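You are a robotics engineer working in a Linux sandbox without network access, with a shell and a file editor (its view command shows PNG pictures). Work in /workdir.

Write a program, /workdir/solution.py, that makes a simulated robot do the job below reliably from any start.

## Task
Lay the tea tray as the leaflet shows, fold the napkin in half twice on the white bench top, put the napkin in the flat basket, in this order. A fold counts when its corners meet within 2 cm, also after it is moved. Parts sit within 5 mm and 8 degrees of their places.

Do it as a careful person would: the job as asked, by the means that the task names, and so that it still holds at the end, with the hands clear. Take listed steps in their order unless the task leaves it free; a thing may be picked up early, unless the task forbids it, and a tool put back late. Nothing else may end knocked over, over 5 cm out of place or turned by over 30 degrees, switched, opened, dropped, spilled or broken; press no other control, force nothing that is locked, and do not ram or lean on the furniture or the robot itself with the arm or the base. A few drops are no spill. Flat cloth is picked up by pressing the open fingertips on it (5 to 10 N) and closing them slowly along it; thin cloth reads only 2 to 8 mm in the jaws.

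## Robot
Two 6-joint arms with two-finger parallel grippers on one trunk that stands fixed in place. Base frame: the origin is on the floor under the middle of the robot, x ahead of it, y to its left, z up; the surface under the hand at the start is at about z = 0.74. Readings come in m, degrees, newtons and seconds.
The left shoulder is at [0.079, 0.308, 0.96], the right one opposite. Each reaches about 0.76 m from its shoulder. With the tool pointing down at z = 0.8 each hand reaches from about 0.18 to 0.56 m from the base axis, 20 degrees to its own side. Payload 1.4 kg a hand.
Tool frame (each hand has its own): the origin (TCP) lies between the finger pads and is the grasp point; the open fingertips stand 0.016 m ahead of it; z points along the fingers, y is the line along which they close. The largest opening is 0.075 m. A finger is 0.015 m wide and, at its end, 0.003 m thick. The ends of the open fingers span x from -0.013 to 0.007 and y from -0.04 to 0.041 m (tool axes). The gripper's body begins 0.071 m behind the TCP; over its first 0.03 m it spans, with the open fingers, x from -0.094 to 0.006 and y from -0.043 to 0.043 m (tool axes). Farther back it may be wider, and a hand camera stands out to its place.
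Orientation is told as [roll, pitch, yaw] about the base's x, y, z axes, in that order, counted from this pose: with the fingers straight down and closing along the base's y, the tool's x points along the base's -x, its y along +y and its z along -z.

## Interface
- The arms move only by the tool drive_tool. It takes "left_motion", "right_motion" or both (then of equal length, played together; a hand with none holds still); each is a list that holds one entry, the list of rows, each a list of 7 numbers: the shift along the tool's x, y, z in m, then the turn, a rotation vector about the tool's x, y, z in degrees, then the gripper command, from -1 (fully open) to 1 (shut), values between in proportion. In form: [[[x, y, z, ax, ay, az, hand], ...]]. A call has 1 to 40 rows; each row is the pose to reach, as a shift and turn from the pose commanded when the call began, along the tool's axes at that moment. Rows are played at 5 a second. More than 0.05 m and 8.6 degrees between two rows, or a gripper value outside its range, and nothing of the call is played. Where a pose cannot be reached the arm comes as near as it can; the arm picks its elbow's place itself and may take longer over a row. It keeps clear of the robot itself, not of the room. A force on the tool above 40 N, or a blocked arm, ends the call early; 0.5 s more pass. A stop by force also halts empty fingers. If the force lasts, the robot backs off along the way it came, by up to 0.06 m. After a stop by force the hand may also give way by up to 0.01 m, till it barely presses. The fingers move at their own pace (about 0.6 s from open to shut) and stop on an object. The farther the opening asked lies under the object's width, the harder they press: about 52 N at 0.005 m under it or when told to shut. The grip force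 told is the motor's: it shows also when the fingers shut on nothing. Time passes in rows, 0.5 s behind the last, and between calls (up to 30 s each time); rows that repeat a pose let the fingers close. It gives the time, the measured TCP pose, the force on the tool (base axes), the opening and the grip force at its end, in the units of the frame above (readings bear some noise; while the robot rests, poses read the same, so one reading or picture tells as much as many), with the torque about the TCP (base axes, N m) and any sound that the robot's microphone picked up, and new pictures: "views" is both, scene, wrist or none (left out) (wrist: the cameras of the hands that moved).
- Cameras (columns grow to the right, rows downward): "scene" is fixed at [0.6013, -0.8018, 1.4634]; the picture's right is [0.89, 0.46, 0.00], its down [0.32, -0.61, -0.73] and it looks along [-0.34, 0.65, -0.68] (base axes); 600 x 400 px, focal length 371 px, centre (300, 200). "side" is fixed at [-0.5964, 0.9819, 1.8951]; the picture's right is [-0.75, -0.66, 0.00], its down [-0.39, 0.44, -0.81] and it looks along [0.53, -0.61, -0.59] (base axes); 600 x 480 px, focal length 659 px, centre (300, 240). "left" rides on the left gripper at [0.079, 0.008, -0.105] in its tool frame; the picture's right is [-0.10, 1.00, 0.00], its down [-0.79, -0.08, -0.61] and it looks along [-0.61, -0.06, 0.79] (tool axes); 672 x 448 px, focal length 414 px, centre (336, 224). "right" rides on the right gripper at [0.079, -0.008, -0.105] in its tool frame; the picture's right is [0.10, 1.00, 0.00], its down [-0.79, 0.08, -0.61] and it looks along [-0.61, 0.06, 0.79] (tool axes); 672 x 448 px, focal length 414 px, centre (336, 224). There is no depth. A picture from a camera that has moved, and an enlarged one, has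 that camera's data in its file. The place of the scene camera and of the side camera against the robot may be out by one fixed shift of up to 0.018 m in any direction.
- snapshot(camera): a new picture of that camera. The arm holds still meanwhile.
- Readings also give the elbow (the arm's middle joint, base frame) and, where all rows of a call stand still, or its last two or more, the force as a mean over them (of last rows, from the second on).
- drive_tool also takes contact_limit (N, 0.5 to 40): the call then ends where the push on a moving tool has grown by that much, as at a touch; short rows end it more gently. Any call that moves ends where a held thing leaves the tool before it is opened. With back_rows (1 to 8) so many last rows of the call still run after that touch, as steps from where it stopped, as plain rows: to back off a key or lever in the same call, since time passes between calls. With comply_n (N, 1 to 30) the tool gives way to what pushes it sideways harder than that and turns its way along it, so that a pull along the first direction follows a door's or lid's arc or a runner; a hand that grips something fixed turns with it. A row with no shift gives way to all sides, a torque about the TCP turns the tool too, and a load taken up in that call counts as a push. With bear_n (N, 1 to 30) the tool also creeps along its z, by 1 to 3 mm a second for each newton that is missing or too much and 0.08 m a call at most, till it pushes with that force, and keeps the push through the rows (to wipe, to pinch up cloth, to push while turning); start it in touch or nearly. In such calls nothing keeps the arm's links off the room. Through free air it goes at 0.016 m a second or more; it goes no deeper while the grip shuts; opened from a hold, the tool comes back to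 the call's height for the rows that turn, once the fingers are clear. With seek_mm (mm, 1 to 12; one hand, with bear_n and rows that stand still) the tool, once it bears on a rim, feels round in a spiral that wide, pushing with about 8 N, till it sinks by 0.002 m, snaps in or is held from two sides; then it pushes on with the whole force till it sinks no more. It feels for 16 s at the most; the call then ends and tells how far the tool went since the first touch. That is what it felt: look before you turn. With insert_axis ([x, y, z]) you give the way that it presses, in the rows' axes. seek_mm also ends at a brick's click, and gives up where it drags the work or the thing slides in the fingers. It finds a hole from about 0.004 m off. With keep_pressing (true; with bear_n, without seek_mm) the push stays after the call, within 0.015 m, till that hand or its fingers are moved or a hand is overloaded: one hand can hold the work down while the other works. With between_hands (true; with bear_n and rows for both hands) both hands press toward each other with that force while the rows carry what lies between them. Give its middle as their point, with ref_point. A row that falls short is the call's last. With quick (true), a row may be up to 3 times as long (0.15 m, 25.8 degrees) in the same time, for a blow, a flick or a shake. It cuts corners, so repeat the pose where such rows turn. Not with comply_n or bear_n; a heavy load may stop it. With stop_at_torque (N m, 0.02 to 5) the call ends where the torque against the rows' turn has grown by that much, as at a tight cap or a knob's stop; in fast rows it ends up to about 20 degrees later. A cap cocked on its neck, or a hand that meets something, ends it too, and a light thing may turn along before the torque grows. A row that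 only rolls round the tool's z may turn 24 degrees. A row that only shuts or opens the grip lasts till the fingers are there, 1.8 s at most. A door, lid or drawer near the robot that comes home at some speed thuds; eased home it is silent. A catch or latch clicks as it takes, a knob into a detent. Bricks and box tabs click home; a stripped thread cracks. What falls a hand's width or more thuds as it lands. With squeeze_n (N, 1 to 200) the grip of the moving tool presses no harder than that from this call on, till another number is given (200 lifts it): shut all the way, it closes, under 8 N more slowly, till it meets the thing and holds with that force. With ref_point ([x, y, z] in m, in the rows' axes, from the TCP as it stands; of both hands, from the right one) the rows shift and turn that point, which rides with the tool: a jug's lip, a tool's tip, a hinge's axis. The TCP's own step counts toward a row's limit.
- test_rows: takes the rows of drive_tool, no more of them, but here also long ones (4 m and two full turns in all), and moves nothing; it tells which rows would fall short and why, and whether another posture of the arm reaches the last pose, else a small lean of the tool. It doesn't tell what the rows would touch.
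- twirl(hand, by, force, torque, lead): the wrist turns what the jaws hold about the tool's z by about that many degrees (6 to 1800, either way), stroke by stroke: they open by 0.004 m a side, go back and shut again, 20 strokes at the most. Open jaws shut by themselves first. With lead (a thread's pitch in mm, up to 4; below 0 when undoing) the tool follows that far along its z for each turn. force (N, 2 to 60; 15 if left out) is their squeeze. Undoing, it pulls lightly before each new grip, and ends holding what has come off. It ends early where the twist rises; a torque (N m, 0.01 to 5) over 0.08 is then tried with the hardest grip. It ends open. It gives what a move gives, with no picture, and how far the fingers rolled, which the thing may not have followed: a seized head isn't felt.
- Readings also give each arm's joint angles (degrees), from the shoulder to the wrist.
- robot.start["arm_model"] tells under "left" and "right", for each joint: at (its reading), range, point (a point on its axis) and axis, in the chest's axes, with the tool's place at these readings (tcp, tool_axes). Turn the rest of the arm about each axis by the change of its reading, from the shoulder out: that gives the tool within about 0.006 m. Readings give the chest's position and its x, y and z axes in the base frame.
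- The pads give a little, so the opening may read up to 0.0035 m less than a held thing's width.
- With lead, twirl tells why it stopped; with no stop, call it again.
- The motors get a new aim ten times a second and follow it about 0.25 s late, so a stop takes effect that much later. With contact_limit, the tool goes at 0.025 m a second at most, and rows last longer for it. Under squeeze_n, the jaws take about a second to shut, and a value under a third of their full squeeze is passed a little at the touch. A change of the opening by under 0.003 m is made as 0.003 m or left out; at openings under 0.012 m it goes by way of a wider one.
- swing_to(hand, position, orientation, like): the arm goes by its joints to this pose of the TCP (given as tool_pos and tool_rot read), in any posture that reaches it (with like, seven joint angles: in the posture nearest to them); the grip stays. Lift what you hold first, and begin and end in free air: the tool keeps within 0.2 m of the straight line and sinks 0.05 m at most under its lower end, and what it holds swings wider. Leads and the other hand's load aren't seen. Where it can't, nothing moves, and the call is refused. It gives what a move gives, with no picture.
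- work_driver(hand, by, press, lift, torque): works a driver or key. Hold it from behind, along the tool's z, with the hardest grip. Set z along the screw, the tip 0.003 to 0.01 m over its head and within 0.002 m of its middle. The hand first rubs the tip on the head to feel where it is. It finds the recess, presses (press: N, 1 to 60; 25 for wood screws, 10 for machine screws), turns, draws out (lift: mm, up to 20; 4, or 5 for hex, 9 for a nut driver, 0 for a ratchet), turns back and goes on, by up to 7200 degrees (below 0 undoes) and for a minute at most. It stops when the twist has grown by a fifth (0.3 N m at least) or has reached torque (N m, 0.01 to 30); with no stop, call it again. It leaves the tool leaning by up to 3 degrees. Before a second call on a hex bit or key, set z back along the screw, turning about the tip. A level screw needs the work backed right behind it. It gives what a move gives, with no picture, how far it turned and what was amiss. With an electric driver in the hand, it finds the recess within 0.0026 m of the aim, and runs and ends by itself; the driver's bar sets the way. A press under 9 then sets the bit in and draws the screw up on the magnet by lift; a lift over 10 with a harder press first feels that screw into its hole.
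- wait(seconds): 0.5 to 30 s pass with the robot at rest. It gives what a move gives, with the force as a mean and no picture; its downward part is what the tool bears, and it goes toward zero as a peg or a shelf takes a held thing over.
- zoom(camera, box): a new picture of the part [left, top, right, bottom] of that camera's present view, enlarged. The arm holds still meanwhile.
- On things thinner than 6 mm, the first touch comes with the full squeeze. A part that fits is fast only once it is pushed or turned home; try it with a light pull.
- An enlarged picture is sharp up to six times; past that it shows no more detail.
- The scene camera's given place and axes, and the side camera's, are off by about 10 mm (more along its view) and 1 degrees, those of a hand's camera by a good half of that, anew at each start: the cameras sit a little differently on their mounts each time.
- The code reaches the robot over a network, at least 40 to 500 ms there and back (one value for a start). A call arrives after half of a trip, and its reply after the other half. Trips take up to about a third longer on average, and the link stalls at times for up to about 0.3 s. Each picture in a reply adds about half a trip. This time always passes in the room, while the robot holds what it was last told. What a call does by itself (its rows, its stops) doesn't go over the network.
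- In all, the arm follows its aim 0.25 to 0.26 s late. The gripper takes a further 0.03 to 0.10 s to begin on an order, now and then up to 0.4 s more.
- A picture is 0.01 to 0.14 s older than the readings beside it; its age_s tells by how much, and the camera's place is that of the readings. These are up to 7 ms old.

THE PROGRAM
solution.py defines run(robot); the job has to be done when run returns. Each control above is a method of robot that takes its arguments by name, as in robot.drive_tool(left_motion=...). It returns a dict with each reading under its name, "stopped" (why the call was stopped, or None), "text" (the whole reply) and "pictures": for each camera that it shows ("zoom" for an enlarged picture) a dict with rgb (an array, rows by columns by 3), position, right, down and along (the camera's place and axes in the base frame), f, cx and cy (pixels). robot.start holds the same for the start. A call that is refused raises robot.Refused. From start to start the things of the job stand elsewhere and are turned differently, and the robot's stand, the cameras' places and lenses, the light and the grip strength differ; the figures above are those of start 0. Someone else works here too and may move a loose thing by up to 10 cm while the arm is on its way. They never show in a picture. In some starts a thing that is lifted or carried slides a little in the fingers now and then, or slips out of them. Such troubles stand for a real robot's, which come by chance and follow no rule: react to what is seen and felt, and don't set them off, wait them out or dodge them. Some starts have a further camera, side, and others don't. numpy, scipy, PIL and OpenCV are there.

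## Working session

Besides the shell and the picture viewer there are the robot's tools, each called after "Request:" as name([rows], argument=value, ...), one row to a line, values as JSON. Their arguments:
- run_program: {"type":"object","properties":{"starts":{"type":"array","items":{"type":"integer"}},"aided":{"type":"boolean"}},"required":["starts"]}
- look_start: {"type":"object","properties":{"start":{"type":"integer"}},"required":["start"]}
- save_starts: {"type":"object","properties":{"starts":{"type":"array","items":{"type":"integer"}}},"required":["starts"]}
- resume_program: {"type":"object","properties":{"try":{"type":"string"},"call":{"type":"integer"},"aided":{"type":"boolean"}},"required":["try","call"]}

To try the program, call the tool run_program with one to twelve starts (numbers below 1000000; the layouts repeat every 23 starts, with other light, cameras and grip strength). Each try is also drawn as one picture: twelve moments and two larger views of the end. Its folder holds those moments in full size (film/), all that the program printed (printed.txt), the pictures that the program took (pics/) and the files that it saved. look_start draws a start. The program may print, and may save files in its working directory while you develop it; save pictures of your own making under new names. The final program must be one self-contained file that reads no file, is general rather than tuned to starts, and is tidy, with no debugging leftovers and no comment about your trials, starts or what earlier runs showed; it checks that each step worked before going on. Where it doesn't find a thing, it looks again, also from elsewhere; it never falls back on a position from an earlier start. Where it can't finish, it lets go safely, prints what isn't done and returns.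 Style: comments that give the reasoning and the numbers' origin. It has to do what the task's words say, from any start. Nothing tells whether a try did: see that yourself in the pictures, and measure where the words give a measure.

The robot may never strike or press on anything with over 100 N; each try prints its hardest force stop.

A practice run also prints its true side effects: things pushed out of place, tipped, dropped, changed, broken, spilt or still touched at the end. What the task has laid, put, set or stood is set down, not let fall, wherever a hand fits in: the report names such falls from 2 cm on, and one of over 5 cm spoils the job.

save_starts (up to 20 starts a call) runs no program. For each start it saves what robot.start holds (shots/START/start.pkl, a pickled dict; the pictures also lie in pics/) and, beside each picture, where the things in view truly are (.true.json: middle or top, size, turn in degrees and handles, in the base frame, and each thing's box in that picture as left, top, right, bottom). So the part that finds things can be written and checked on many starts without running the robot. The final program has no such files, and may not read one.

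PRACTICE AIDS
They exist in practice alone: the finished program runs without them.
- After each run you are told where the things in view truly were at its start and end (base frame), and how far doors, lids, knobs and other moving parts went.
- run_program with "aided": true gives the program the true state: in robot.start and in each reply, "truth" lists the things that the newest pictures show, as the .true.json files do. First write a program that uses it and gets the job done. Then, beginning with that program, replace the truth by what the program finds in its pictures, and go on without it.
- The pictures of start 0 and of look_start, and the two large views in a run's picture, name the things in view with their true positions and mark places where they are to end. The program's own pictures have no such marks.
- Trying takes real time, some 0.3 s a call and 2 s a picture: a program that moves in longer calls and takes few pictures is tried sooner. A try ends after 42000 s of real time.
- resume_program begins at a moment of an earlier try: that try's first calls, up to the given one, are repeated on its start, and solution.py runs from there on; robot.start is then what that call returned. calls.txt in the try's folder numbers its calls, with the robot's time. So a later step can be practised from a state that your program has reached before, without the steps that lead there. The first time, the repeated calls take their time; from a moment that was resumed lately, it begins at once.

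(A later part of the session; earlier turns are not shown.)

```bash
cd /workdir; ls; wc -l src/*.py; cat mk.sh; ls runs 2>/dev/null | tail -5; ls exp
```

```text
build.sh
cal1.py
cal2.py
cal3.py
cal4.py
caldata.pkl
caldata2.pkl
chk.py
crop.py
dev_util.py
dr.sh
dry.py
exp
fake.py
fing.pkl
fing.py
fr.py
lay.py
leaf.pkl
lib.py
mk.sh
old
pics
rp.py
runs
seq.py
sh.py
shapes.pkl
shots
show.py
shp.py
shpfit.py
shut.py
solution.py
src
start0
stops.py
sub.py
sv.py
t1.py
t10.py
t100.py
t101.py
t102.py
t103.py
t104.py
t105.py
t106.py
t11.py
t12.py
t13.py
t14.py
t15.py
t16.py
t17.py
t18.py
t19.py
t2.py
t20.py
t21.py
t22.py
t23.py
t24.py
t25.py
t26.py
t27.py
t28.py
t29.py
t3.py
t30.py
t31.py
t32.py
t33.py
t34.py
t35.py
t36.py
t4.py
t40.py
t41.py
t42.py
t43.py
t44.py
t45.py
t46.py
t47.py
t48.py
t49.py
t5.py
t50.py
t51.py
t52.py
t53.py
t54.py
t55.py
t56.py
t57.py
t58.py
t59.py
t6.py
t60.py
t61.py
t62.py
t63.py
t64.py
t65.py
t66.py
t67.py
t68.py
t69.py
t7.py
t70.py
t71.py
t72.py
t73.py
t74.py
t75.py
t76.py
t77.py
t8.py
t80.py
t81.py
t82.py
t83.py
t84.py
t85.py
t86.py
t9.py
t90.py
t91.py
t92.py
t93.py
t94.py
t95.py
t96.py
t97.py
t98.py
t99.py
tr.sh
v
vw.py
    78 src/10_geometry.py
   148 src/20_arm.py
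   107 src/25_body.py
   133 src/30_view.py
   244 src/35_calibrate.py
    98 src/40_shapes.py
   227 src/45_parts.py
    40 src/47_leaflet.py
   213 src/50_room.py
   160 src/60_survey.py
   452 src/70_tray.py
   168 src/80_napkin.py
   271 src/82_pinch.py
   332 src/85_folds.py
    48 src/90_run.py
  2719 total
#!/bin/sh
cd /workdir; cat src/*.py exp/devlog.py exp/cals.py exp/nap.py "$@" > solution.py
044_start245
044_start247
044_start248
044_start250
044_start251
a.py
b.py
base.py
c.py
cals.py
carry.py
common.py
d.py
devlog.py
e.py
f.py
fold.py
full.py
g.py
grip.py
h.py
i.py
j.py
k.py
kin.py
l.py
m.py
n.py
nap.py
o.py
p.py
pinch.py
probe.py
q.py
r.py
s.py
t.py
tools.py
u.py
v.py
w.py
x.py
y.py
z.py
za.py
zb.py
zc.py
zd.py
```

```bash
cd /workdir; cat src/82_pinch.py
```

```text
# ---------------------------------------------------------------- hands at the cloth

class Pinch(namedtuple('Pinch', 'arm tips way lean tilt spin')):
    """A hand at the cloth, known by the middle of its fingertips.

    From straight down the fingers lean toward the compass direction `way` and tilt to the left of it.
    With a spin of 90 degrees about themselves, either way round, they close along `way`.
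    """

    @property
    def axes(self):
        return about_z(self.way) @ turn([0, -self.lean, 0]) @ turn([self.tilt, 0, 0]) @ FINGERS_DOWN @ about_z(self.spin)

    def shifted(self, by):
        return self._replace(tips=self.tips + by)

    def backed(self, by):
        return self.shifted(-by * self.axes[:, 2])

    def opened(self, gap):
        """Where the hand is once it has opened this far with its lower finger staying put."""
        across_jaws = self.axes[:, 1]
        return self.shifted(gap / 2 * np.sign(across_jaws[2]) * across_jaws)

    def toward(self, other, share):
        return Pinch(self.arm, *(a + share * (b - a) for a, b in zip(self[1:], other[1:])))

    def posture(self, seed=None):
        return self.arm.solve(self.tips - FINGERTIP * self.axes[:, 2], self.axes, seed)

    def reached(self, seed):
        """The posture, with the fingers leaning outward by as much as a bent elbow demands."""
        level = flat(self.arm.bearing(self.tips)[0] - np.pi / 2)
        for lean in rad(np.arange(0, 25, 2)):
            axes = turn(lean * level) @ self.axes
            q = self.arm.solve(self.tips - FINGERTIP * axes[:, 2], axes, seed)
            if q is not None and q[2] > TIGHT_ELBOW:
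                return q
        q = self.posture(seed)
        if q is None:
            raise Trouble(f'the {self.arm.side} arm does not reach that far')
        return q


# A pinch that the cloth calls for; the changes of its way, lean, tilt and spin (degrees) that the cloth
# puts up with; the opening; and a function that gives the other pinches that go with it.
Station = namedtuple('Station', 'pinch leeway gap company', defaults=(((), (), (), ()), 0.0, lambda pinch: []))
Plan = namedtuple('Plan', 'cost stages')
NO_PLAN = Plan(np.inf, None)
TIGHT_ELBOW = rad(31)


def strain(value, easy, limit):
    """A cost that grows from 0, where a value is easy, to 3 at its limit, and has no end beyond that."""
    share = (value - easy) / (limit - easy)
    return np.inf if share > 1 else 3 * max(0.0, share) ** 2


class Planner:
    """Picks, within the stations' leeway, pinches that the arms reach with ease and that keep them clear."""

    def __init__(self, room):
        self.room = room
        self.gauges = {arm: room.gauge(arm, alone=True, touching=True) for arm in room.body.arms}

    def fit(self, station, change):
        """The station's pinch with a change, what it costs the arm, and the balls that fill the arm."""
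        pinch = Pinch(*station.pinch[:2], *(np.array(station.pinch[2:]) + rad(change)))
        cost, balls = 0.0, []
        for one in [pinch] + station.company(pinch):
            q = one.posture()
            if q is None or q[2] < TIGHT_ELBOW:
                return pinch, np.inf, None
            play = np.minimum(q - one.arm.low, one.arm.high - q).min()
            cost = max(cost, strain(q[2], EASY_ELBOW + 0.1, TIGHT_ELBOW) + strain(play, rad(12), rad(1))
                       + strain(self.gauges[one.arm](q, station.gap), 0.02, 0.002))
            balls.append(arm_balls(one.arm, q, station.gap))
        return pinch, cost, [np.concatenate(column) for column in zip(*balls)]

    def choose(self, stage, changes_before, limit):
        """The cheapest pinches for one stage: (cost, pinches, their changes). Ten degrees of change cost 1."""
        offers = [[((abs(change).sum() + abs(change - before).sum() / 2) / 10, change, cache(partial(self.fit, station, change)))
                   for change in np.array(list(product(*((0, *more) for more in station.leeway))))]
                  for station, before in zip(stage, changes_before)]
        best = limit, None, None
        for offer in sorted(product(*offers), key=lambda offer: sum(cost for cost, _, _ in offer)):
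            costs, changes, fits = zip(*offer)
            if sum(costs) >= best[0]:
                break
            pinches, strains, balls = zip(*(fit() for fit in fits))
            cost = sum(costs) + sum(strains)
            if cost < best[0] and len(balls) == 2:
                (one, radii), (other, other_radii) = balls
                cost += strain((cdist(one, other) - radii[:, None] - other_radii).min(), 0.018, 0.004)
            if cost < best[0]:
                best = cost, list(pinches), changes
        return best

    def arrange(self, stages, limit=np.inf):
        """A plan, cheaper than `limit`, for stages that each hold a station for one hand or for both."""
        total, chosen, changes = 0.0, [], {}
        for stage in stages:
            arms = [station.pinch.arm for station in stage]
            cost, pinches, new = self.choose(stage, [changes.get(arm, 0) for arm in arms], limit - total)
            if not pinches:
                return NO_PLAN
            total, chosen = total + cost, chosen + [pinches]
            changes.update(zip(arms, new))
        return Plan(total, chosen)


def move(room, stages, step=0.012, rows=None, **options):
    """Move the hands together through stages, each a pinch for every hand, by `step` a row or in so many rows a stage."""
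    tracks = {pinch.arm: [pinch.arm.goal] for pinch in stages[0]}
    for before, after in zip([[arm.pinch for arm in tracks]] + stages, stages):
        count = rows or 1 + int(max(max(np.linalg.norm(b.tips - a.tips) / step, np.linalg.norm(turn_of(b.axes @ a.axes.T)) / rad(6))
                                    for a, b in zip(before, after)))
        for (a, b), row in product(zip(before, after), range(count)):
            tracks[a.arm].append(a.toward(b, (row + 1) / count).reached(tracks[a.arm][-1]))
    if not room.body.play({arm: track[1:] for arm, track in tracks.items()}, cloth=True, **options):
        raise Trouble('a hand was stopped at the napkin')
    for pinch in stages[-1]:
        pinch.arm.pinch = pinch


def raised(pinches, by):
    return [pinch.shifted(by * UP) for pinch in pinches]


def hover(room, pinch, gap):
    """Take the open hand to a pinch by a clear way."""
    goal = pinch.posture()
    if goal is None or not room.go(pinch.arm, goal, gap):
        raise Trouble(f'no clear way for the {pinch.arm.side} hand to the napkin')
    pinch.arm.pinch = pinch


def feel_bench(arm, height):
    """The middle of the fingertips is known to be this far above the bench: take the arm's error in height out."""
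    arm.shift = arm.shift - (arm.tips()[2] - BENCH - height) * UP


def change_jaws(room, pinches, gap):
    """Go to these pinches while the opening changes in step, by 8 mm a row."""
    count = 2 + int(abs(gap - pinches[0].arm.jaws) / 0.008)
    move(room, [pinches], rows=count, gaps={pinch.arm: np.linspace(pinch.arm.jaws, gap, count + 1)[1:] for pinch in pinches})


def shut(room, pinches, pushes=None):
    """Shut the jaws slowly, which a low squeeze does, and then hard."""
    for _ in range(4):
        move(room, [pinches], rows=1, gaps={pinch.arm: 0.0 for pinch in pinches}, pushes=pushes, squeeze_n=30)
        trace('slow', *[round(pinch.arm.gap * 1e3, 1) for pinch in pinches])
        if all(pinch.arm.gap < 0.006 for pinch in pinches):
            break
    move(room, [pinches], rows=3, pushes=pushes, squeeze_n=200)


def check_cloth(pinches, least=0.0007):
    """The jaws read 1.1 mm on one ply and 1.6 to 2.2 mm on two."""
    for pinch in pinches:
        if pinch.arm.gap < least:
            raise Trouble(f'the {pinch.arm.side} hand has not got hold of the napkin')


def let_go(room, pinches, gap=0.016):
    """Open just enough, and draw the fingers out along themselves."""
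    wide = [pinch.opened(gap) for pinch in pinches]
    change_jaws(room, wide, gap)
    move(room, [[pinch.backed(0.05) for pinch in wide]], 0.008)


def press(room, pinches, force):
    """Press the fingertips on the cloth, a millimetre thick, till the force reads right; gives the pushes for that."""
    pushes = {pinch.arm: 0.0 for pinch in pinches}
    for _ in range(4):
        more = {arm: np.clip(push + force - arm.force[2], 0, 20) for arm, push in pushes.items()}
        for pinch in pinches:
            feel_bench(pinch.arm, 0.001)
            pinch.arm.goal, pinch.arm.pinch = pinch.posture(pinch.arm.goal), pinch
        move(room, [pinches], rows=5, pushes={arm: np.interp(range(1, 6), [0, 3], [pushes[arm], more[arm]]) for arm in more})
        pushes = more
        if all(abs(arm.force[2] - force) < 1.5 for arm in pushes):
            break
    for arm in pushes:
        feel_bench(arm, 0.001)
    return pushes


def tie_hands(room):
    """Both hands are over the napkin: shift the left arm's frame till both see it alike; gives how far off it lies.

    Tied by the tray alone, the frames are up to 12 mm apart here, which is too much for cloth held in both hands.
    """
    left, right = (check_unmoved(room, arm) for arm in room.body.arms)
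    room.body.left.shift = room.body.left.shift + right - left
    note_move(room, room.tray, room.tray.place + right - left, room.tray.yaw)
    return right


def pinch_up(room, pinches, gap):
    """Press open fingertips on flat cloth and close them along it, which raises a ridge between them; gives the pinches."""
    for pinch in raised(pinches, 0.05):
        hover(room, pinch, gap)
    off = tie_hands(room)
    pinches = [pinch.shifted(off) for pinch in pinches]
    move(room, [raised(pinches, 0.012)])
    room.body.settle([pinch.arm for pinch in pinches], 0.001, 3)
    move(room, [raised(pinches, -0.004)], 0.004)
    pushes = press(room, pinches, 11)
    shut(room, pinches, pushes)
    try:
        check_cloth(pinches)
    except Trouble:
        # Opening under pressure smooths a ridge out again.
        move(room, [pinches], rows=6, gaps={arm: np.linspace(0.01, gap, 6) for arm in pushes}, pushes=pushes)
        raise
    finally:
        move(room, [pinches], rows=3, pushes={arm: np.linspace(push, 0, 4)[1:] for arm, push in pushes.items()})
    for pinch in pinches:
        feel_bench(pinch.arm, 0.001)
    return pinches


def astride(pinch, gap):
    """The open hand that shuts to this pinch with its lower fingertip keeping its height."""
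    return pinch.shifted(gap / 2 * abs(pinch.axes[2, 1]) * UP)


def crease_company(gap, pinch):
    beside = astride(pinch, gap).shifted(-0.02 * flat(pinch.way))
    return [astride(pinch, gap), beside, beside.shifted(0.04 * UP)]


def take_crease(room, pinch, gap, run_up):
    """Grip a crease without pressing on it, which would shift the layers: the lower finger skims the bench.

    With `run_up` the hand advances as it shuts, so that the upper finger comes nearly straight down
    and does not drag the top layer of a crease that stands high.
    """
    over, beside, above = crease_company(gap, pinch)
    hover(room, above, gap)
    check_unmoved(room, pinch.arm)
    move(room, [raised([beside], 0.008)])
    room.body.settle([pinch.arm], 0.001, 3)
    move(room, [raised([beside], -0.007)] * 2, 0.004)
    feel_bench(pinch.arm, over.tips[2] - pinch.tips[2])
    way_in = [raised([beside], 0.005), raised([beside], 0.002)] if run_up else [*(raised([one], 0.022) for one in (beside, over)), [over]]
    move(room, way_in, 0.008)
    room.body.settle([pinch.arm], 0.001, 3)
    change_jaws(room, [pinch], 0.012)
    shut(room, [pinch])
    check_cloth([pinch])


def deeper(pinch, attempt):
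    """Each new attempt at a crease bites 3 mm deeper."""
    return pinch.shifted(0.003 * attempt * flat(pinch.way))


def set_cloth_down(room):
    """After trouble: lower the shut hands together till one is 35 mm over the bench, clear of any rim, and open them."""
    arms = [arm for arm in room.body.arms if arm.jaws == 0 and not arm.load]
    for arm in arms:
        room.body.renew_aim(arm)
    drop = min((arm.tips()[2] - BENCH - 0.035 for arm in arms), default=0.0)
    tracks = {arm: straight(arm, arm.goal, arm.pose(arm.goal)[0] - drop * UP, arm.pose(arm.goal)[1]) for arm in arms}
    if drop > 0 and all(tracks.values()):
        room.body.play(tracks, cloth=True, contact_limit=20)
    if arms:
        room.body.play({arm: [arm.goal] * 3 for arm in arms}, {arm: 0.03 for arm in arms})
```

```bash
cd /workdir; cat src/85_folds.py
```

```text
# ---------------------------------------------------------------- folding the napkin
#
# The napkin is 304 mm square and limp. A flap that is turned over springs back and drags its layers apart,
# so both folds are draped: the cloth is lifted till it hangs and is then laid down in the wanted shape.
# The tables give fingertip places in mm in a Sheet, and way, lean, tilt and spin in degrees.

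def crowding(room, us, vs, sheet):
    """What it costs that a rectangle of the bench is near other things; as a last resort the cloth may brush a rim."""
    points = sheet.at(*np.moveaxis(grid_over(*np.transpose([us, vs]), 10).reshape(-1, 2, 1), 1, 0))
    gaps = [(abs(thing.local(points)[:, :2]) - half).max(axis=1) for thing, half in ((room.tray, TRAY_HALF), (room.basket, BASKET_HALF))]
    gaps += [np.linalg.norm((points - part.place)[:, :2], axis=1) - part.kind.shape.radius for part in room.parts]
    gap = np.min(gaps + [room.leaflet.distance(points)])
    return strain(max(gap, 0.008), 0.035, 0.008) + 1000 * max(0, 0.008 - gap) if gap > -0.01 else np.inf


def best_sheet(ys, price, planners):
    """The sheet that is cheapest with its price and its plans, each made by planner(sheet, limit).

    Every second place and turn is tried first, and then those round the best, or all if none will do.
    """
    xs, ways = np.arange(0.26, 0.43, 0.02), rad(np.arange(0, 41, 8))
    best, best_index, least = None, None, np.inf
    for index in sorted(map(np.array, product(*(range(len(values)) for values in (xs, ys, ways)))), key=lambda index: (index % 2 == 0).any()):
        if best and (index % 2 == 0).any() and abs(index - best_index).max() > 1:
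            continue
        sheet = min((Sheet(np.array([xs[index[0]], ys[index[1]] + nudge, BENCH]), ways[index[2]]) for nudge in (0, -0.007, 0.007)), key=price)
        cost = price(sheet)
        for planner in planners:
            cost += planner(sheet, least - cost).cost if cost < least else 0
        if cost < least:
            best, best_index, least = sheet, index, cost
    if not best:
        raise Trouble('there is no room on the bench to fold the napkin in')
    trace('SHEET', best.origin, round(np.degrees(best.way)), round(least, 1))
    return best


# First fold: both hands pinch the centre line, so that the halves hang down equally, and draw it toward the
# robot till the napkin lies behind it as a strip. Rows: v from the strip's crease, z, lean.
# The hems, 140 mm below the pinch, first graze the bench and so come to trail; a slack lay would tuck them under.
FIRST_LAY = [(223, 175, 0), (223, 145, 0), (213, 127, 0), (148, 120, 0), (108, 95, 15), (73, 60, 35), (40, 28, 38), (18, 6, 38)]
# With 55 mm between the fingertips the ridge is high enough to be held.
RIDGE_GAP = 0.055


def first_stations(arm, line, half, strip, tilt, spin):
    def station(sheet, u, v, z, lean, leans, *more):
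        return Station(sheet.pinch(arm, u - arm.sign * half, v, z, 0, lean, -tilt * np.sign(spin), spin), ((), leans, (), ()), *more)
    in_air = (12, -12, 24, -24, 34)
    return ([station(line, 0, 0, 0, -0.3, (), RIDGE_GAP, lambda pinch: raised([pinch], 0.05)), station(line, 0, 0, 175, 0, in_air)]
            + [station(strip, 152, v, z, lean, in_air if z > 90 else (-12,)) for v, z, lean in FIRST_LAY[:-1]]
            + [station(strip, 152, *FIRST_LAY[-1], (-12,), 0.016, lambda pinch: [pinch.backed(0.05)])])


def plan_first_fold(planner, line, half, strip, limit=np.inf):
    """Each hand keeps one tilt throughout, since a change would twist the crease; it has its camera outside if it can."""
    hands, extra = [], 0.0
    for arm in planner.gauges:
        best, least, price = None, limit - extra, 0.0
        for tilt, side in sorted(product((0, 8, 16, 24, 32), (1, -1)), key=lambda style: style[0] - 10 * style[1]):
            stations, cost = first_stations(arm, line, half, strip, tilt, 90 * side * arm.sign), tilt / 8 + 1 - side
            total = cost + planner.arrange([[station] for station in stations], least - cost).cost
            if total < least:
                best, least, price = stations, total, cost
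        if not best:
            return NO_PLAN
        hands, extra = hands + [best], extra + price
    plan = planner.arrange(list(zip(*hands)), limit - extra)
    return plan._replace(cost=plan.cost + extra)


def strip_spot(planner, line, half):
    """Where the strip is best laid: in easy reach for both folds."""
    return best_sheet(line.origin[1] + np.arange(-0.06, 0.22, 0.02), partial(crowding, planner.room, (0, 305), (0, 235)),
                      [partial(plan_near_pick, planner), partial(plan_first_fold, planner, line, half)])


def first_fold(room, attempt):
    """Fold the flat napkin to a strip with its crease toward the robot."""
    cloth, square, planner = room.cloth, room.cloth.squared(0.0), Planner(room)
    left, right = cloth.middle_of_side(-square.u), cloth.middle_of_side(square.u)
    # The pinches sit 26 mm inside the side hems, and a new attempt tries 4 mm farther in; much more, and the ends flare.
    line, half = Sheet((left + right) / 2, heading(right - left) + np.pi / 2), apart(left, right) * 500 - 26 - 4 * attempt
    probe('flat', line, half)
    strip = strip_spot(planner, line, half)
    stages = plan_first_fold(planner, line, half, strip).stages
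    for arm in room.body.arms:
        room.park(arm)
    pinches = pinch_up(room, stages[0], RIDGE_GAP)
    probe('pinched', line)
    move(room, [raised(pinches, 0.012)], 0.004)
    move(room, stages[1:4], 0.014)
    move(room, stages[3:4], rows=6)
    check_cloth(stages[3])
    room.napkin = strip.moved(152, 74)
    move(room, stages[4:-1])
    move(room, stages[-1:], 0.008)
    probe('laid', strip)
    let_go(room, stages[-1])


# Second fold, taking up: the right hand grips the crease at the strip's left end and lifts it, turning so
# that the end of the strip stands on edge like a fin. The left hand can then grip the fin's free corner,
# both its layers, by their faces.
CREASE_GAP, FIN_GAP = 0.04, 0.064
FIN_LIFT = [(28, 20, 45, 10, 35, -8, -65), (50, 43, 80, 25, 45, -5, -35), (68, 58, 96, 45, 45, 0, 0)]
# Where the fin's free corner hangs, and where the corner is to be in the left hand (tool axes, from the fingertips).
FIN_CORNER, BITE = (6, 157, 32), np.array([-0.031, 0.0, -0.012])
# Each hand's row while the strip hangs from both: v, z over the table's, way, lean, tilt, spin; and its leeway.
HANGING = {'left': ((130, 0, -90, 25, 0, -100), ((), (-10, 10, 20, 30), (12, 24), (-15,))),
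           'right': ((18, -8, 5, 55, 0, 0), ((15, -15), (-10, 10), (), ()))}
HANG_HEIGHT = 305
# Price, leeway of the grip on the crease, leeway of the grip on the corner.
PICK_LEEWAYS = [(0, ((10, -10, -20), (8, -6), (), ()), ((20,), (10, -10), (), ())),
                (5, ((10, 20), (8,), (10, 20, 30), ()), ((20, -20, 40), (10, -10, -20), (), ()))]


def hanging(room, sheet, u, z, twist=0):
    """Stations that hold the strip's end level. `twist` turns the right hand toward the way that the strip is drawn."""
    stations = []
    for arm in room.body.arms:
        (v, higher, way, lean, tilt, spin), leeway = HANGING[arm.side]
        stations.append(Station(sheet.pinch(arm, u, v, z + higher, way, lean, tilt, spin + twist * (arm.sign < 0)), leeway))
    return stations


def fin_company(pinch):
    """The two pinches from which the left hand looks at the corner, and the one from which it goes in."""
    return [pinch.backed(0.085).shifted(side * pinch.axes[:, 1]) for side in (-0.03, 0.03)] + [pinch.backed(0.04)]


def plan_pick(planner, strip, limit=np.inf):
    """The two grips are delicate, so they get their wider leeway only where the tea set leaves no other choice."""
    left, right = planner.gauges
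    lifts = [Station(strip.pinch(right, *row), ((-15,), (10,), (), ())) for row in FIN_LIFT]
    corner = strip.pinch(left, *FIN_CORNER, -90, 35, 0, -130)
    rise = [Station(strip.pinch(left, 34, 136, 72, -90, 30, 0, -120), ((), (10, 20), (12, 24), ())),
            Station(strip.pinch(right, 45, 25, 110, 25, 50, 0, 0), ((-15,), (-10,), (), ()))]
    for price, crease_leeway, corner_leeway in PICK_LEEWAYS:
        crease = Station(strip.pinch(right, 19, 14, 1, 0, 20, -10, -90), crease_leeway, CREASE_GAP, partial(crease_company, CREASE_GAP))
        grip = Station(corner.shifted(-corner.axes @ BITE), corner_leeway, FIN_GAP, fin_company)
        plan = planner.arrange([[crease], [lifts[0]], [lifts[1]], [grip, lifts[2]], rise, hanging(planner.room, strip, 40, 200),
                                hanging(planner.room, strip, 20, HANG_HEIGHT)], limit - price)
        if plan.stages:
            return plan._replace(cost=plan.cost + price)
    return NO_PLAN


def plan_near_pick(planner, strip, limit):
    """The cloth may come to lie 15 mm nearer to the trunk than it was meant to."""
    return plan_pick(planner, strip.moved(0, -15), limit)


def take_corner(room, strip, grip, fin):
    """Grip the fin's free corner with the left hand, which first looks at it from two sides."""
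    views, looks = [], fin_company(grip)[:2]
    hover(room, looks[0], FIN_GAP)
    for look in looks:
        move(room, [[look]])
        room.body.settle([grip.arm], 0.002, 1)
        views.append(room.body.look(grip.arm))
    expected = strip.at(*FIN_CORNER)
    corner = raised_corner(room, views, expected, expected - fin.tips)
    corner = probe('corner', strip, corner, 2)
    if np.linalg.norm(corner - expected) > 0.045:
        raise Trouble('the end of the strip has not come up')
    grip = grip.shifted(corner - grip.tips - grip.axes @ BITE)
    move(room, [[grip.backed(0.04)], [grip]], 0.008)
    room.body.settle([grip.arm], 0.0015, 2)
    change_jaws(room, [grip], 0.012)
    shut(room, [grip])
    try:
        check_cloth([grip], 0.0014)
    except Trouble:
        change_jaws(room, [grip], FIN_GAP)
        move(room, [[grip.backed(0.085)]], 0.008)
        raise


def take_end(room, strip, attempt):
    """Take the strip by its left end with both hands and lift it till it hangs free."""
    left, right = room.body.arms
    stages = plan_pick(Planner(room), strip).stages
    if not stages:
        raise Trouble('the hands do not reach the end of the strip')
    room.park(left)
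    take_crease(room, deeper(stages[0][0], attempt), CREASE_GAP, run_up=attempt % 2)
    grip, fin = stages[3]
    move(room, stages[1:3] + [[fin]])
    room.body.settle([right], 0.002, 2)
    probe('fin', strip)
    try:
        take_corner(room, strip, grip, fin)
    except Trouble:
        # The end goes back the way it came, so that the strip lies flat for another attempt.
        room.park(left)
        move(room, [stages[2], stages[1], raised(stages[0], 0.006)], 0.008)
        let_go(room, [right.pinch])
        raise
    move(room, stages[4:], 0.014)
    check_cloth(stages[-1])
    probe('hang', strip)


# Second fold, laying: rows (u, z, twist) in a Sheet that has the strip's free end at u = 0. The end grazes the
# bench, is dragged a little so that it lies straight, and half of the strip is paid out behind it.
SECOND_LAY = [(-60, HANG_HEIGHT, 0), (-50, 280, 12), (-25, 262, 24), (43, 240, 40), (97, 198, 40), (130, 162, 36), (146, 144, 32)]
# Then the held end goes back over the laid half, the jaws turning to lie flat: the left hand's row, the right one's.
FOLD_BACK = [((111, 130, 130, -86, 32, 0, -97), (114, 17, 127, 0, 55, 0, 0)),
             ((69, 130, 92, -82, 42, 0, -94), (76, 17, 93, 0, 52, 0, -38)),
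             ((37, 130, 51, -77, 50, 0, -91), (45, 17, 56, 0, 48, 0, -68)),
             ((16, 130, 20, -75, 55, 0, -90), (24, 17, 28, 0, 45, 0, -85))]
BACK_LEEWAY = ((15, -15), (10, -10), (12, 24), ()), ((15,), (-10, -20), (), (20,))
LOWER_CORNER = (-3, 146)


def plan_lay(planner, spot, limit=np.inf):
    stages = [hanging(planner.room, spot, *row) for row in SECOND_LAY]
    stages += [[Station(spot.pinch(arm, *row), leeway) for arm, row, leeway in zip(planner.gauges, rows, BACK_LEEWAY)]
               for rows in FOLD_BACK]
    stages[-1][0] = stages[-1][0]._replace(gap=0.016, company=lambda pinch: [pinch.shifted(-0.012 * UP), pinch.backed(0.05)])
    stages[-1][1] = stages[-1][1]._replace(gap=0.02, company=lambda pinch: [pinch.shifted(-0.035 * spot.v)])
    return planner.arrange(stages, limit)


def lay_spot(room):
    """Where the second fold is best made: in easy reach, and so that the packet can be drawn into the basket."""
    planner = Planner(room)
    return best_sheet(room.basket.place[1] + np.arange(0.22, 0.46, 0.02),
                      lambda sheet: crowding(room, (-50, 185), (-15, 170), sheet) + detour(room, sheet),
                      [partial(plan, planner) for plan in (plan_stow, plan_near_pick, plan_lay)])


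def second_fold(room, attempt):
    """Fold the strip to a packet that has its crease on the right, toward the basket."""
    left, right = room.body.arms
    was_moved(room, room.basket)
    strip, spot = room.cloth.near_left(room.napkin.way), lay_spot(room)
    probe('strip', strip)
    stages = plan_lay(Planner(room), spot).stages
    take_end(room, strip, attempt)
    room.napkin = spot.moved(76, 64)
    move(room, stages[:1], 0.012)
    move(room, stages[:1], rows=5)
    probe('over', spot)
    move(room, stages[1:4])
    probe('drawn', spot)
    move(room, stages[4:7])
    probe('apex', spot)
    # Halfway back the left hand's camera sees the lower corner, and the rest of the way is aimed at that.
    move(room, stages[7:9], 0.01)
    lower = expected = spot.at(*LOWER_CORNER)
    for _ in range(3):
        lower, sure = flat_corner(room, room.body.look(left), lower, spot.v - spot.u)
        if sure:
            break
        move(room, [[pinch.shifted(lower - expected) for pinch in stages[8]]], 0.008)
    # The corner that shows is that of the outer of two layers; the aim is halfway between theirs.
    lower = lower + 0.0035 * spot.u
    lower = probe('lower', spot, lower, 0)
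    lower = lower - 0.003 * spot.v
    move(room, [[pinch.shifted(lower - expected) for pinch in stage] for stage in stages[8:] + stages[-1:]], 0.008)
    probe('down', spot)
    change_jaws(room, [right.pinch.opened(0.016)], 0.02)
    move(room, [[right.pinch.shifted(0.006 * UP - 0.035 * spot.v)]], 0.008)
    last = left.pinch._replace(tips=at_height(lower - left.pinch.axes @ BITE, BENCH + 0.009))
    move(room, [[last]] * 2, 0.006)
    probe('low', spot)
    let_go(room, [last])
    move(room, [raised([left.pinch], 0.03)])


# ---------------------------------------------------------------- into the basket
#
# Hung from one pinch the packet would fall open. So it is drawn along the bench by its crease, which keeps
# the layers trailing in line, and over the basket's rim.

# The grip is near the closed corner, where it drags no layer over another: mm in from the crease and from the near side.
PACKET_GAP, BITE_DEPTH, BITE_ALONG = 0.064, 15, 40
# Held off its middle, the packet trails square to the basket when it is drawn this many degrees aslant.
SLANT = 26
# Rows (v, z, lean) in the lane.
INTO_BASKET = [(199, 50, 40), (144, 52, 40), (64, 48, 35), (14, 36, 28), (0, 10, 25)]


def basket_sheet(room):
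    """The frame in the basket's middle whose v leads out over its left side."""
    return Sheet(room.basket.place, np.pi / 2 + wrapped(4 * room.basket.yaw) / 4)


def lane(room):
    """The frame where the pinch is to end for the packet to lie in the basket's middle; v leads back along its way."""
    square = basket_sheet(room)
    return Sheet(square.at(BITE_ALONG - 83, BITE_DEPTH - 79), square.way - rad(SLANT))


def detour(room, packet):
    """What it costs that the packet has too short a run to swing into the lane."""
    aside, run, _ = lane(room).local(packet.at(152 - BITE_DEPTH, BITE_ALONG))
    return max(0, abs(aside) - 0.6 * (run - INTO_BASKET[0][0])) / 20


def plan_stow(planner, packet, limit=np.inf, crease=152):
    right, way_in, leeway = planner.room.body.right, lane(planner.room), ((), (-10, 10), (10, 20, -10, -20), ())
    grip = packet.pinch(right, crease - BITE_DEPTH, BITE_ALONG, 1, 90, 35, 0, 90)
    stations = [Station(grip, ((), (), (10, -10, -20), ()), PACKET_GAP, partial(crease_company, PACKET_GAP)),
                Station(packet.pinch(right, crease - BITE_DEPTH + 8, BITE_ALONG, 22, 90, 35, 0, 90), leeway)]
    stations += [Station(way_in.pinch(right, 0, v, z, SLANT, lean, 0, 90), leeway) for v, z, lean in INTO_BASKET]
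    return planner.arrange([[station] for station in stations], limit)


def stow(room, attempt):
    """Draw the packet into the basket."""
    was_moved(room, room.basket)
    packet = room.cloth.near_left(room.napkin.way)
    crease = packet.local(room.cloth.hem(packet.at(100, BITE_ALONG), packet.u))[0]
    probe('packet', packet, crease)
    stages = plan_stow(Planner(room), packet, crease=crease).stages
    if not stages:
        raise Trouble('the right hand does not reach the crease of the napkin')
    room.park(room.body.left)
    take_crease(room, deeper(stages[0][0], attempt), PACKET_GAP, run_up=True)
    probe('gripped', packet)
    move(room, stages[1:2], 0.008)
    move(room, stages[2:3], 0.01)
    check_cloth(stages[2])
    room.napkin = Sheet(room.basket.place, basket_sheet(room).way - np.pi / 2)
    probe('entry', basket_sheet(room))
    move(room, stages[3:-1])
    move(room, stages[-1:], 0.008)
    probe('in', basket_sheet(room))
    let_go(room, stages[-1], 0.04)
```

```bash
cd /workdir; cat src/10_geometry.py src/20_arm.py src/25_body.py
```

```text
import re
from collections import namedtuple
from contextlib import suppress
from copy import copy
from functools import cache, cached_property, lru_cache, partial
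from itertools import accumulate, chain, islice, product

import cv2
import numpy as np
from scipy.optimize import least_squares
from scipy.spatial import cKDTree
from scipy.spatial.distance import cdist
from scipy.spatial.transform import Rotation

BENCH = 0.74
UP = np.array([0.0, 0.0, 1.0])
FINGERS_DOWN = np.diag([-1.0, 1.0, -1.0])
rad = np.radians


class Trouble(Exception):
    """A step did not work; the caller may look again and retry."""


def turn(vector):
    """Rotation matrix of a rotation vector."""
    return cv2.Rodrigues(np.asarray(vector, float))[0]


def turn_of(matrix):
    """Rotation vector of a rotation matrix."""
    return cv2.Rodrigues(np.asarray(matrix, float))[0].ravel()


def cross(a, b):
    """The cross product; numpy's own is slow on short vectors."""
    return a[..., [1, 2, 0]] * b[..., [2, 0, 1]] - a[..., [2, 0, 1]] * b[..., [1, 2, 0]]


def about_z(angle):
    return turn([0.0, 0.0, angle])


def hand_axes(yaw, tilt):
    """Tool axes with level jaws, the fingers leaning by tilt toward the compass direction yaw."""
    return about_z(yaw) @ turn([0.0, -tilt, 0.0]) @ FINGERS_DOWN


def wrapped(angle):
    return (angle + np.pi) % (2 * np.pi) - np.pi


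def heading(vector):
    return np.arctan2(vector[1], vector[0])


def flat(angle):
    return np.array([np.cos(angle), np.sin(angle), 0.0])


def unit(vector):
    return vector / np.linalg.norm(vector, axis=-1, keepdims=True)


def at_height(point, z):
    return np.array([point[0], point[1], z])


def apart(a, b):
    """Distance of two points as seen from above."""
    return float(np.hypot(a[0] - b[0], a[1] - b[1]))


def squared_up(matrix):
    u, _, v = np.linalg.svd(matrix)
    return u @ v


# ---------------------------------------------------------------- the arms

JOINTS = [0, 1, 3, 4, 5, 6]  # the third of the seven readings is not a joint
FULL_GAP = 0.075
FINGERTIP = 0.016  # ahead of the TCP
# Nominal place and rotation vector of each hand camera in its tool frame.
MOUNTS = {'left': ([0.0792, 0.0079, -0.1054], [-0.4969, -0.5473, 1.6017]),
          'right': ([0.0794, -0.0078, -0.1045], [-0.5336, -0.4839, 1.4153])}
# How far each joint trails its command when it slides (friction over stiffness).
FRICTION = rad([0.24, 0.65, 0.55, 0.42, 0.40, 0.40])
# The joints' stiffness in N m per radian, from how far the arm gives under a known push.
STIFFNESS = np.array([80.0, 80.0, 80.0, 10.0, 10.0, 10.0])
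# How far each joint gives beyond its reading, per metre of lever to the hand's weight.
GIVE = np.array([0.0, 0.02, 0.0, 0.18, 0.2, 0.0])
# The elbow is straight at 14 degrees. Near that the arm can no longer correct its reach, and
# the joints' friction reads as a force large enough to stop it; so it stays well bent if it can.
LEAST_ELBOW, EASY_ELBOW = rad(22), rad(44)


class Arm:
    """Kinematics, calibration and state of one arm.

    Joint angles are always the motors' readings. Poses are true ones: the
    wrist sits some degrees off its readings and the whole arm a few
    centimetres off its place, which `offset` and `shift` make good.
    """

    def __init__(self, start, side):
        model, chest = start['arm_model'][side], np.array(start['chest position'])
        self.side, self.sign = side, 1 if side == 'left' else -1
        self.model_at = rad(model['at'])[JOINTS]
        self.low, self.high = rad(model['range'])[JOINTS].T + rad([[2.5], [-2.5]])
        self.low[2] = LEAST_ELBOW
        self.points = np.array(model['point'])[JOINTS] + chest
        self.axes = unit(np.array(model['axis'])[JOINTS])
        self.twists = np.zeros((6, 4, 4))
        self.twists[:, :3] = np.dstack([cross(np.eye(3), self.axes[:, None]), cross(self.points, self.axes)])
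        self.tcp = np.array(model['tcp']) + chest
        self.tool_axes = squared_up(np.array(model['tool_axes']).T)
        self.offset, self.shift = np.zeros(6), np.zeros(3)
        self.mount, self.mount_axes = np.array(MOUNTS[side][0]), turn(MOUNTS[side][1])
        self.q = self.model_at.copy()
        self.read(start)
        self.jaws = self.gap            # the opening last asked for
        self.goal = self.q.copy()       # where the joints were last meant to go
        self.drag = np.zeros(6)         # the command's lead over that, against friction
        self.sag = np.zeros(6)          # and against load, learnt from the readings
        self.aim = self.chain(self.q)[:2]
        self.load = self.held = None    # the part in the fingers, and its pose in the tool frame
        self.way_back = None          # the move that would return it
        self.pinch = None               # where it was last sent while at the napkin
        self.white = np.full(3, 150, np.float32)  # the bench as this hand's camera last saw it

    def chain(self, q):
        """Tool place and axes, and each joint's point and axis, of the ideal arm."""
        angles = (q - self.model_at)[:, None, None]
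        steps = np.eye(4) + np.sin(angles) * self.twists + (1 - np.cos(angles)) * (self.twists @ self.twists)
        frames = np.array(list(accumulate(steps, np.dot)))
        axes, places = frames[:, :3, :3], frames[:, :3, 3]
        return (axes[5] @ self.tcp + places[5], axes[5] @ self.tool_axes,
                (axes @ self.points[:, :, None])[:, :, 0] + places, (axes @ self.axes[:, :, None])[:, :, 0])

    def unchain(self, place, axes, seed, low, high):
        """Joint angles of the ideal arm for a pose, and how far they miss it."""
        q, miss = np.clip(seed, low, high), np.inf
        for _ in range(40):
            p, r, points, directions = self.chain(q)
            error = np.concatenate([place - p, 0.2 * turn_of(axes @ r.T)])
            before, miss = miss, np.linalg.norm(error)
            if miss < 3e-5 or abs(before - miss) < 2e-3 * miss:
                break
            jacobian = np.concatenate([cross(directions, p - points).T, 0.2 * directions.T])
            step = np.linalg.solve(jacobian.T @ jacobian + 1e-5 * np.eye(6), jacobian.T @ error)
            q = np.clip(q + step * min(1.0, 0.5 / (abs(step).max() + 1e-9)), low, high)
        return q, miss

    def joints_read_at(self, place, axes):
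        """Joint readings behind a pose reading, which is finer than they are."""
        return self.unchain(place, axes, self.q, self.low - 0.08, self.high + 0.08)[0]

    def read(self, reply):
        self.q = rad(reply[self.side + '_joint angles'])[JOINTS]
        axes = Rotation.from_euler('xyz', reply[self.side + '_tool_rot'], degrees=True).as_matrix()
        self.q = self.joints_read_at(np.array(reply[self.side + '_tool_pos']), axes @ FINGERS_DOWN)
        self.gap = reply[self.side + '_finger_gap']
        self.force = np.array(reply[self.side + '_force'])

    def give(self, q):
        place, axes, points, directions = self.chain(q)
        lever = place - 0.1 * axes[:, 2] - points
        return GIVE * (directions[:, 1] * lever[:, 0] - directions[:, 0] * lever[:, 1])

    def true_chain(self, q):
        place, axes, points, _ = self.chain(q + self.offset + self.give(q + self.offset))
        return place + self.shift, axes, points + self.shift

    def pose(self, q=None):
        return self.true_chain(self.q if q is None else q)[:2]

    def bearing(self, place):
        """Compass direction and distance of a place from the shoulder's upright axis."""
        way = place - self.shift - self.points[0]
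        return heading(way), np.hypot(way[0], way[1])

    def solve(self, place, axes, seed=None):
        """Joint readings that put the tool truly at this pose, or None."""
        if seed is None:
            azimuth = self.bearing(place)[0]
            twist = wrapped(heading(axes[:, 1]) - np.pi / 2 - azimuth)
            seed = np.array([-self.sign * azimuth, 0.6, 1.4, 0.9, np.pi / 2, self.sign * twist])
        q, miss = self.unchain(place - self.shift, axes, seed + self.offset,
                               self.low + self.offset, self.high + self.offset)
        return q - self.offset - self.give(q - self.give(q)) if miss < 3e-4 else None

    def tips(self):
        place, axes = self.pose()
        return place + FINGERTIP * axes[:, 2]

    def lead_per_newton(self, q):
        """The command's lead that presses the fingertips straight down.

        A command that merely lies below the bench would also tip the hand, for the joints give unequally.
        """
        place, axes, points, directions = self.chain(q + self.offset)
        return -cross(directions, place + FINGERTIP * axes[:, 2] - points)[:, 2] / STIFFNESS

    def rows(self, track, gaps, pushes):
        """drive_tool rows for a track of joint angles, led ahead by friction, sag and the push."""
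        place, axes = self.aim
        rows = []
        for q, gap, push in zip(track, gaps, pushes):
            self.drag = np.clip(self.drag + 6 * (q - self.goal), -FRICTION, FRICTION)
            self.goal = q
            lead = self.drag + self.sag + push * self.lead_per_newton(q)
            self.aim = self.chain(np.clip(q + lead, self.low - 0.035, self.high + 0.035))[:2]
            rows.append([*(axes.T @ (self.aim[0] - place)), *np.degrees(turn_of(axes.T @ self.aim[1])),
                         np.clip(1 - 2 * gap / FULL_GAP, -1, 1)])
        self.jaws = gaps[-1]
        return [[[float(value) for value in row] for row in rows]]

    def learn_miss(self):
        """Lead the next command by what the last one missed; a joint that must turn back crosses its friction."""
        miss = self.goal - self.q
        back = (miss * self.drag < 0) & (abs(miss) > rad(0.12))
        self.drag[back] = 0.5 * FRICTION[back] * np.sign(miss[back])
        self.sag = np.clip(self.sag + 0.9 * miss, -rad(4), rad(4))


class Body:
    """Moves the arms and takes their pictures."""

    def __init__(self, robot):
        self.robot = robot
        self.left, self.right = self.arms = Arm(robot.start, 'left'), Arm(robot.start, 'right')

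    def other(self, arm):
        return self.right if arm is self.left else self.left

    def take(self, reply):
        for arm in self.arms:
            arm.read(reply)
        return reply

    def play(self, tracks, gaps=None, pushes=None, cloth=False, **options):
        """Play joint tracks ({arm: rows}) of equal length; gaps and pushes give each arm's opening and downward push.

        Limp cloth can set off the robot's slip stop while it is still held, so with `cloth` the move goes on after that.
        """
        count, first = len(next(iter(tracks.values()))), 0
        plans = {arm: (track, np.broadcast_to((gaps or {}).get(arm, arm.jaws), count),
                       np.broadcast_to((pushes or {}).get(arm, 0.0), count)) for arm, track in tracks.items()}
        while first < count:
            motions = {arm.side + '_motion': arm.rows(*(column[first:first + 40] for column in plan))
                       for arm, plan in plans.items()}
            try:
                reply = self.take(self.robot.drive_tool(**motions, **options))
            except self.robot.Refused as refusal:
                reply = {'stopped': f'refused: {refusal}'}
            slip = cloth and re.search(r'row (\d+).*left the tool', reply['stopped'] or '')
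            first += int(slip[1]) if slip else 40
            if slip:
                for arm in tracks:
                    arm.goal, arm.aim = arm.q.copy(), arm.chain(arm.q)[:2]
                first = min(first, count - 1)
            elif reply['stopped'] or 'out of reach' in reply['text']:
                trace('STOP', reply['stopped'])
                for arm in tracks:
                    self.lose_aim(arm)
                return False
        return True

    @staticmethod
    def lose_aim(arm):
        """After a stop the robot's command lies about where the arm is."""
        arm.goal, arm.drag, arm.sag = arm.q.copy(), np.zeros(6), np.zeros(6)
        arm.aim = arm.chain(arm.q)[:2]

    def renew_aim(self, arm):
        """In free air, command the present pose outright, so that the command is known again."""
        place, axes = arm.chain(arm.q)[:2]
        angles = Rotation.from_matrix(axes @ FINGERS_DOWN).as_euler('xyz', degrees=True)
        self.lose_aim(arm)
        try:
            self.take(self.robot.swing_to(hand=arm.side, position=place.tolist(), orientation=angles.tolist(),
                                          like=np.insert(np.degrees(arm.q), 2, 0.0).tolist()))
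        except self.robot.Refused:
            pass

    def settle(self, arms, within=0.001, tries=4):
        """Nudge the command till the readings are at the goal."""
        for _ in range(tries):
            off = [arm for arm in arms if np.linalg.norm(arm.pose()[0] - arm.pose(arm.goal)[0]) > within]
            if not off:
                break
            for arm in off:
                arm.learn_miss()
            self.play({arm: [arm.goal] for arm in off})

    def look(self, arm):
        picture = self.robot.snapshot(camera=arm.side)['pictures'][arm.side]
        return View(picture, arm)


def filled(corners, step):
    """Joint postures with more put between them, so that no joint turns by over `step` at once."""
    return [corners[0]] + [q for a, b in zip(corners, corners[1:])
                           for q in np.linspace(a, b, 2 + int(abs(b - a).max() / step))[1:]]


def paced(arm, corners, step, sweep=rad(6.5)):
    """Rows through joint postures, at most `step` metres and `sweep` apart, easing in and out."""
    fine = np.array(filled(corners, 0.1))
    poses = [arm.pose(q) for q in fine]
    lengths = [max(np.linalg.norm(b[0] - a[0]) / step, np.linalg.norm(turn_of(b[1] @ a[1].T)) / sweep, 1e-6)
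               for a, b in zip(poses, poses[1:])]
    along = np.r_[0, np.cumsum(lengths)]
    count = int(np.ceil(along[-1] + 1))
    speeds = np.minimum(1, 0.5 * np.minimum(np.arange(1, count + 1), np.arange(count, 0, -1)))
    marks = np.cumsum(speeds) / speeds.sum() * along[-1]
    return np.array([np.interp(marks, along, column) for column in fine.T]).T


def straight(arm, start, place, axes, spacing=0.015):
    """Postures along a straight line from posture `start` to a pose, or None."""
    p, r = arm.pose(start)
    swing = turn_of(axes @ r.T)
    count = int(max(np.linalg.norm(place - p) / spacing, np.linalg.norm(swing) / 0.12)) + 1
    track = [start]
    for t in np.arange(1, count + 1) / count:
        track.append(arm.solve(p + t * (place - p), turn(t * swing) @ r, track[-1]))
        if track[-1] is None:
            return None
    return track
```

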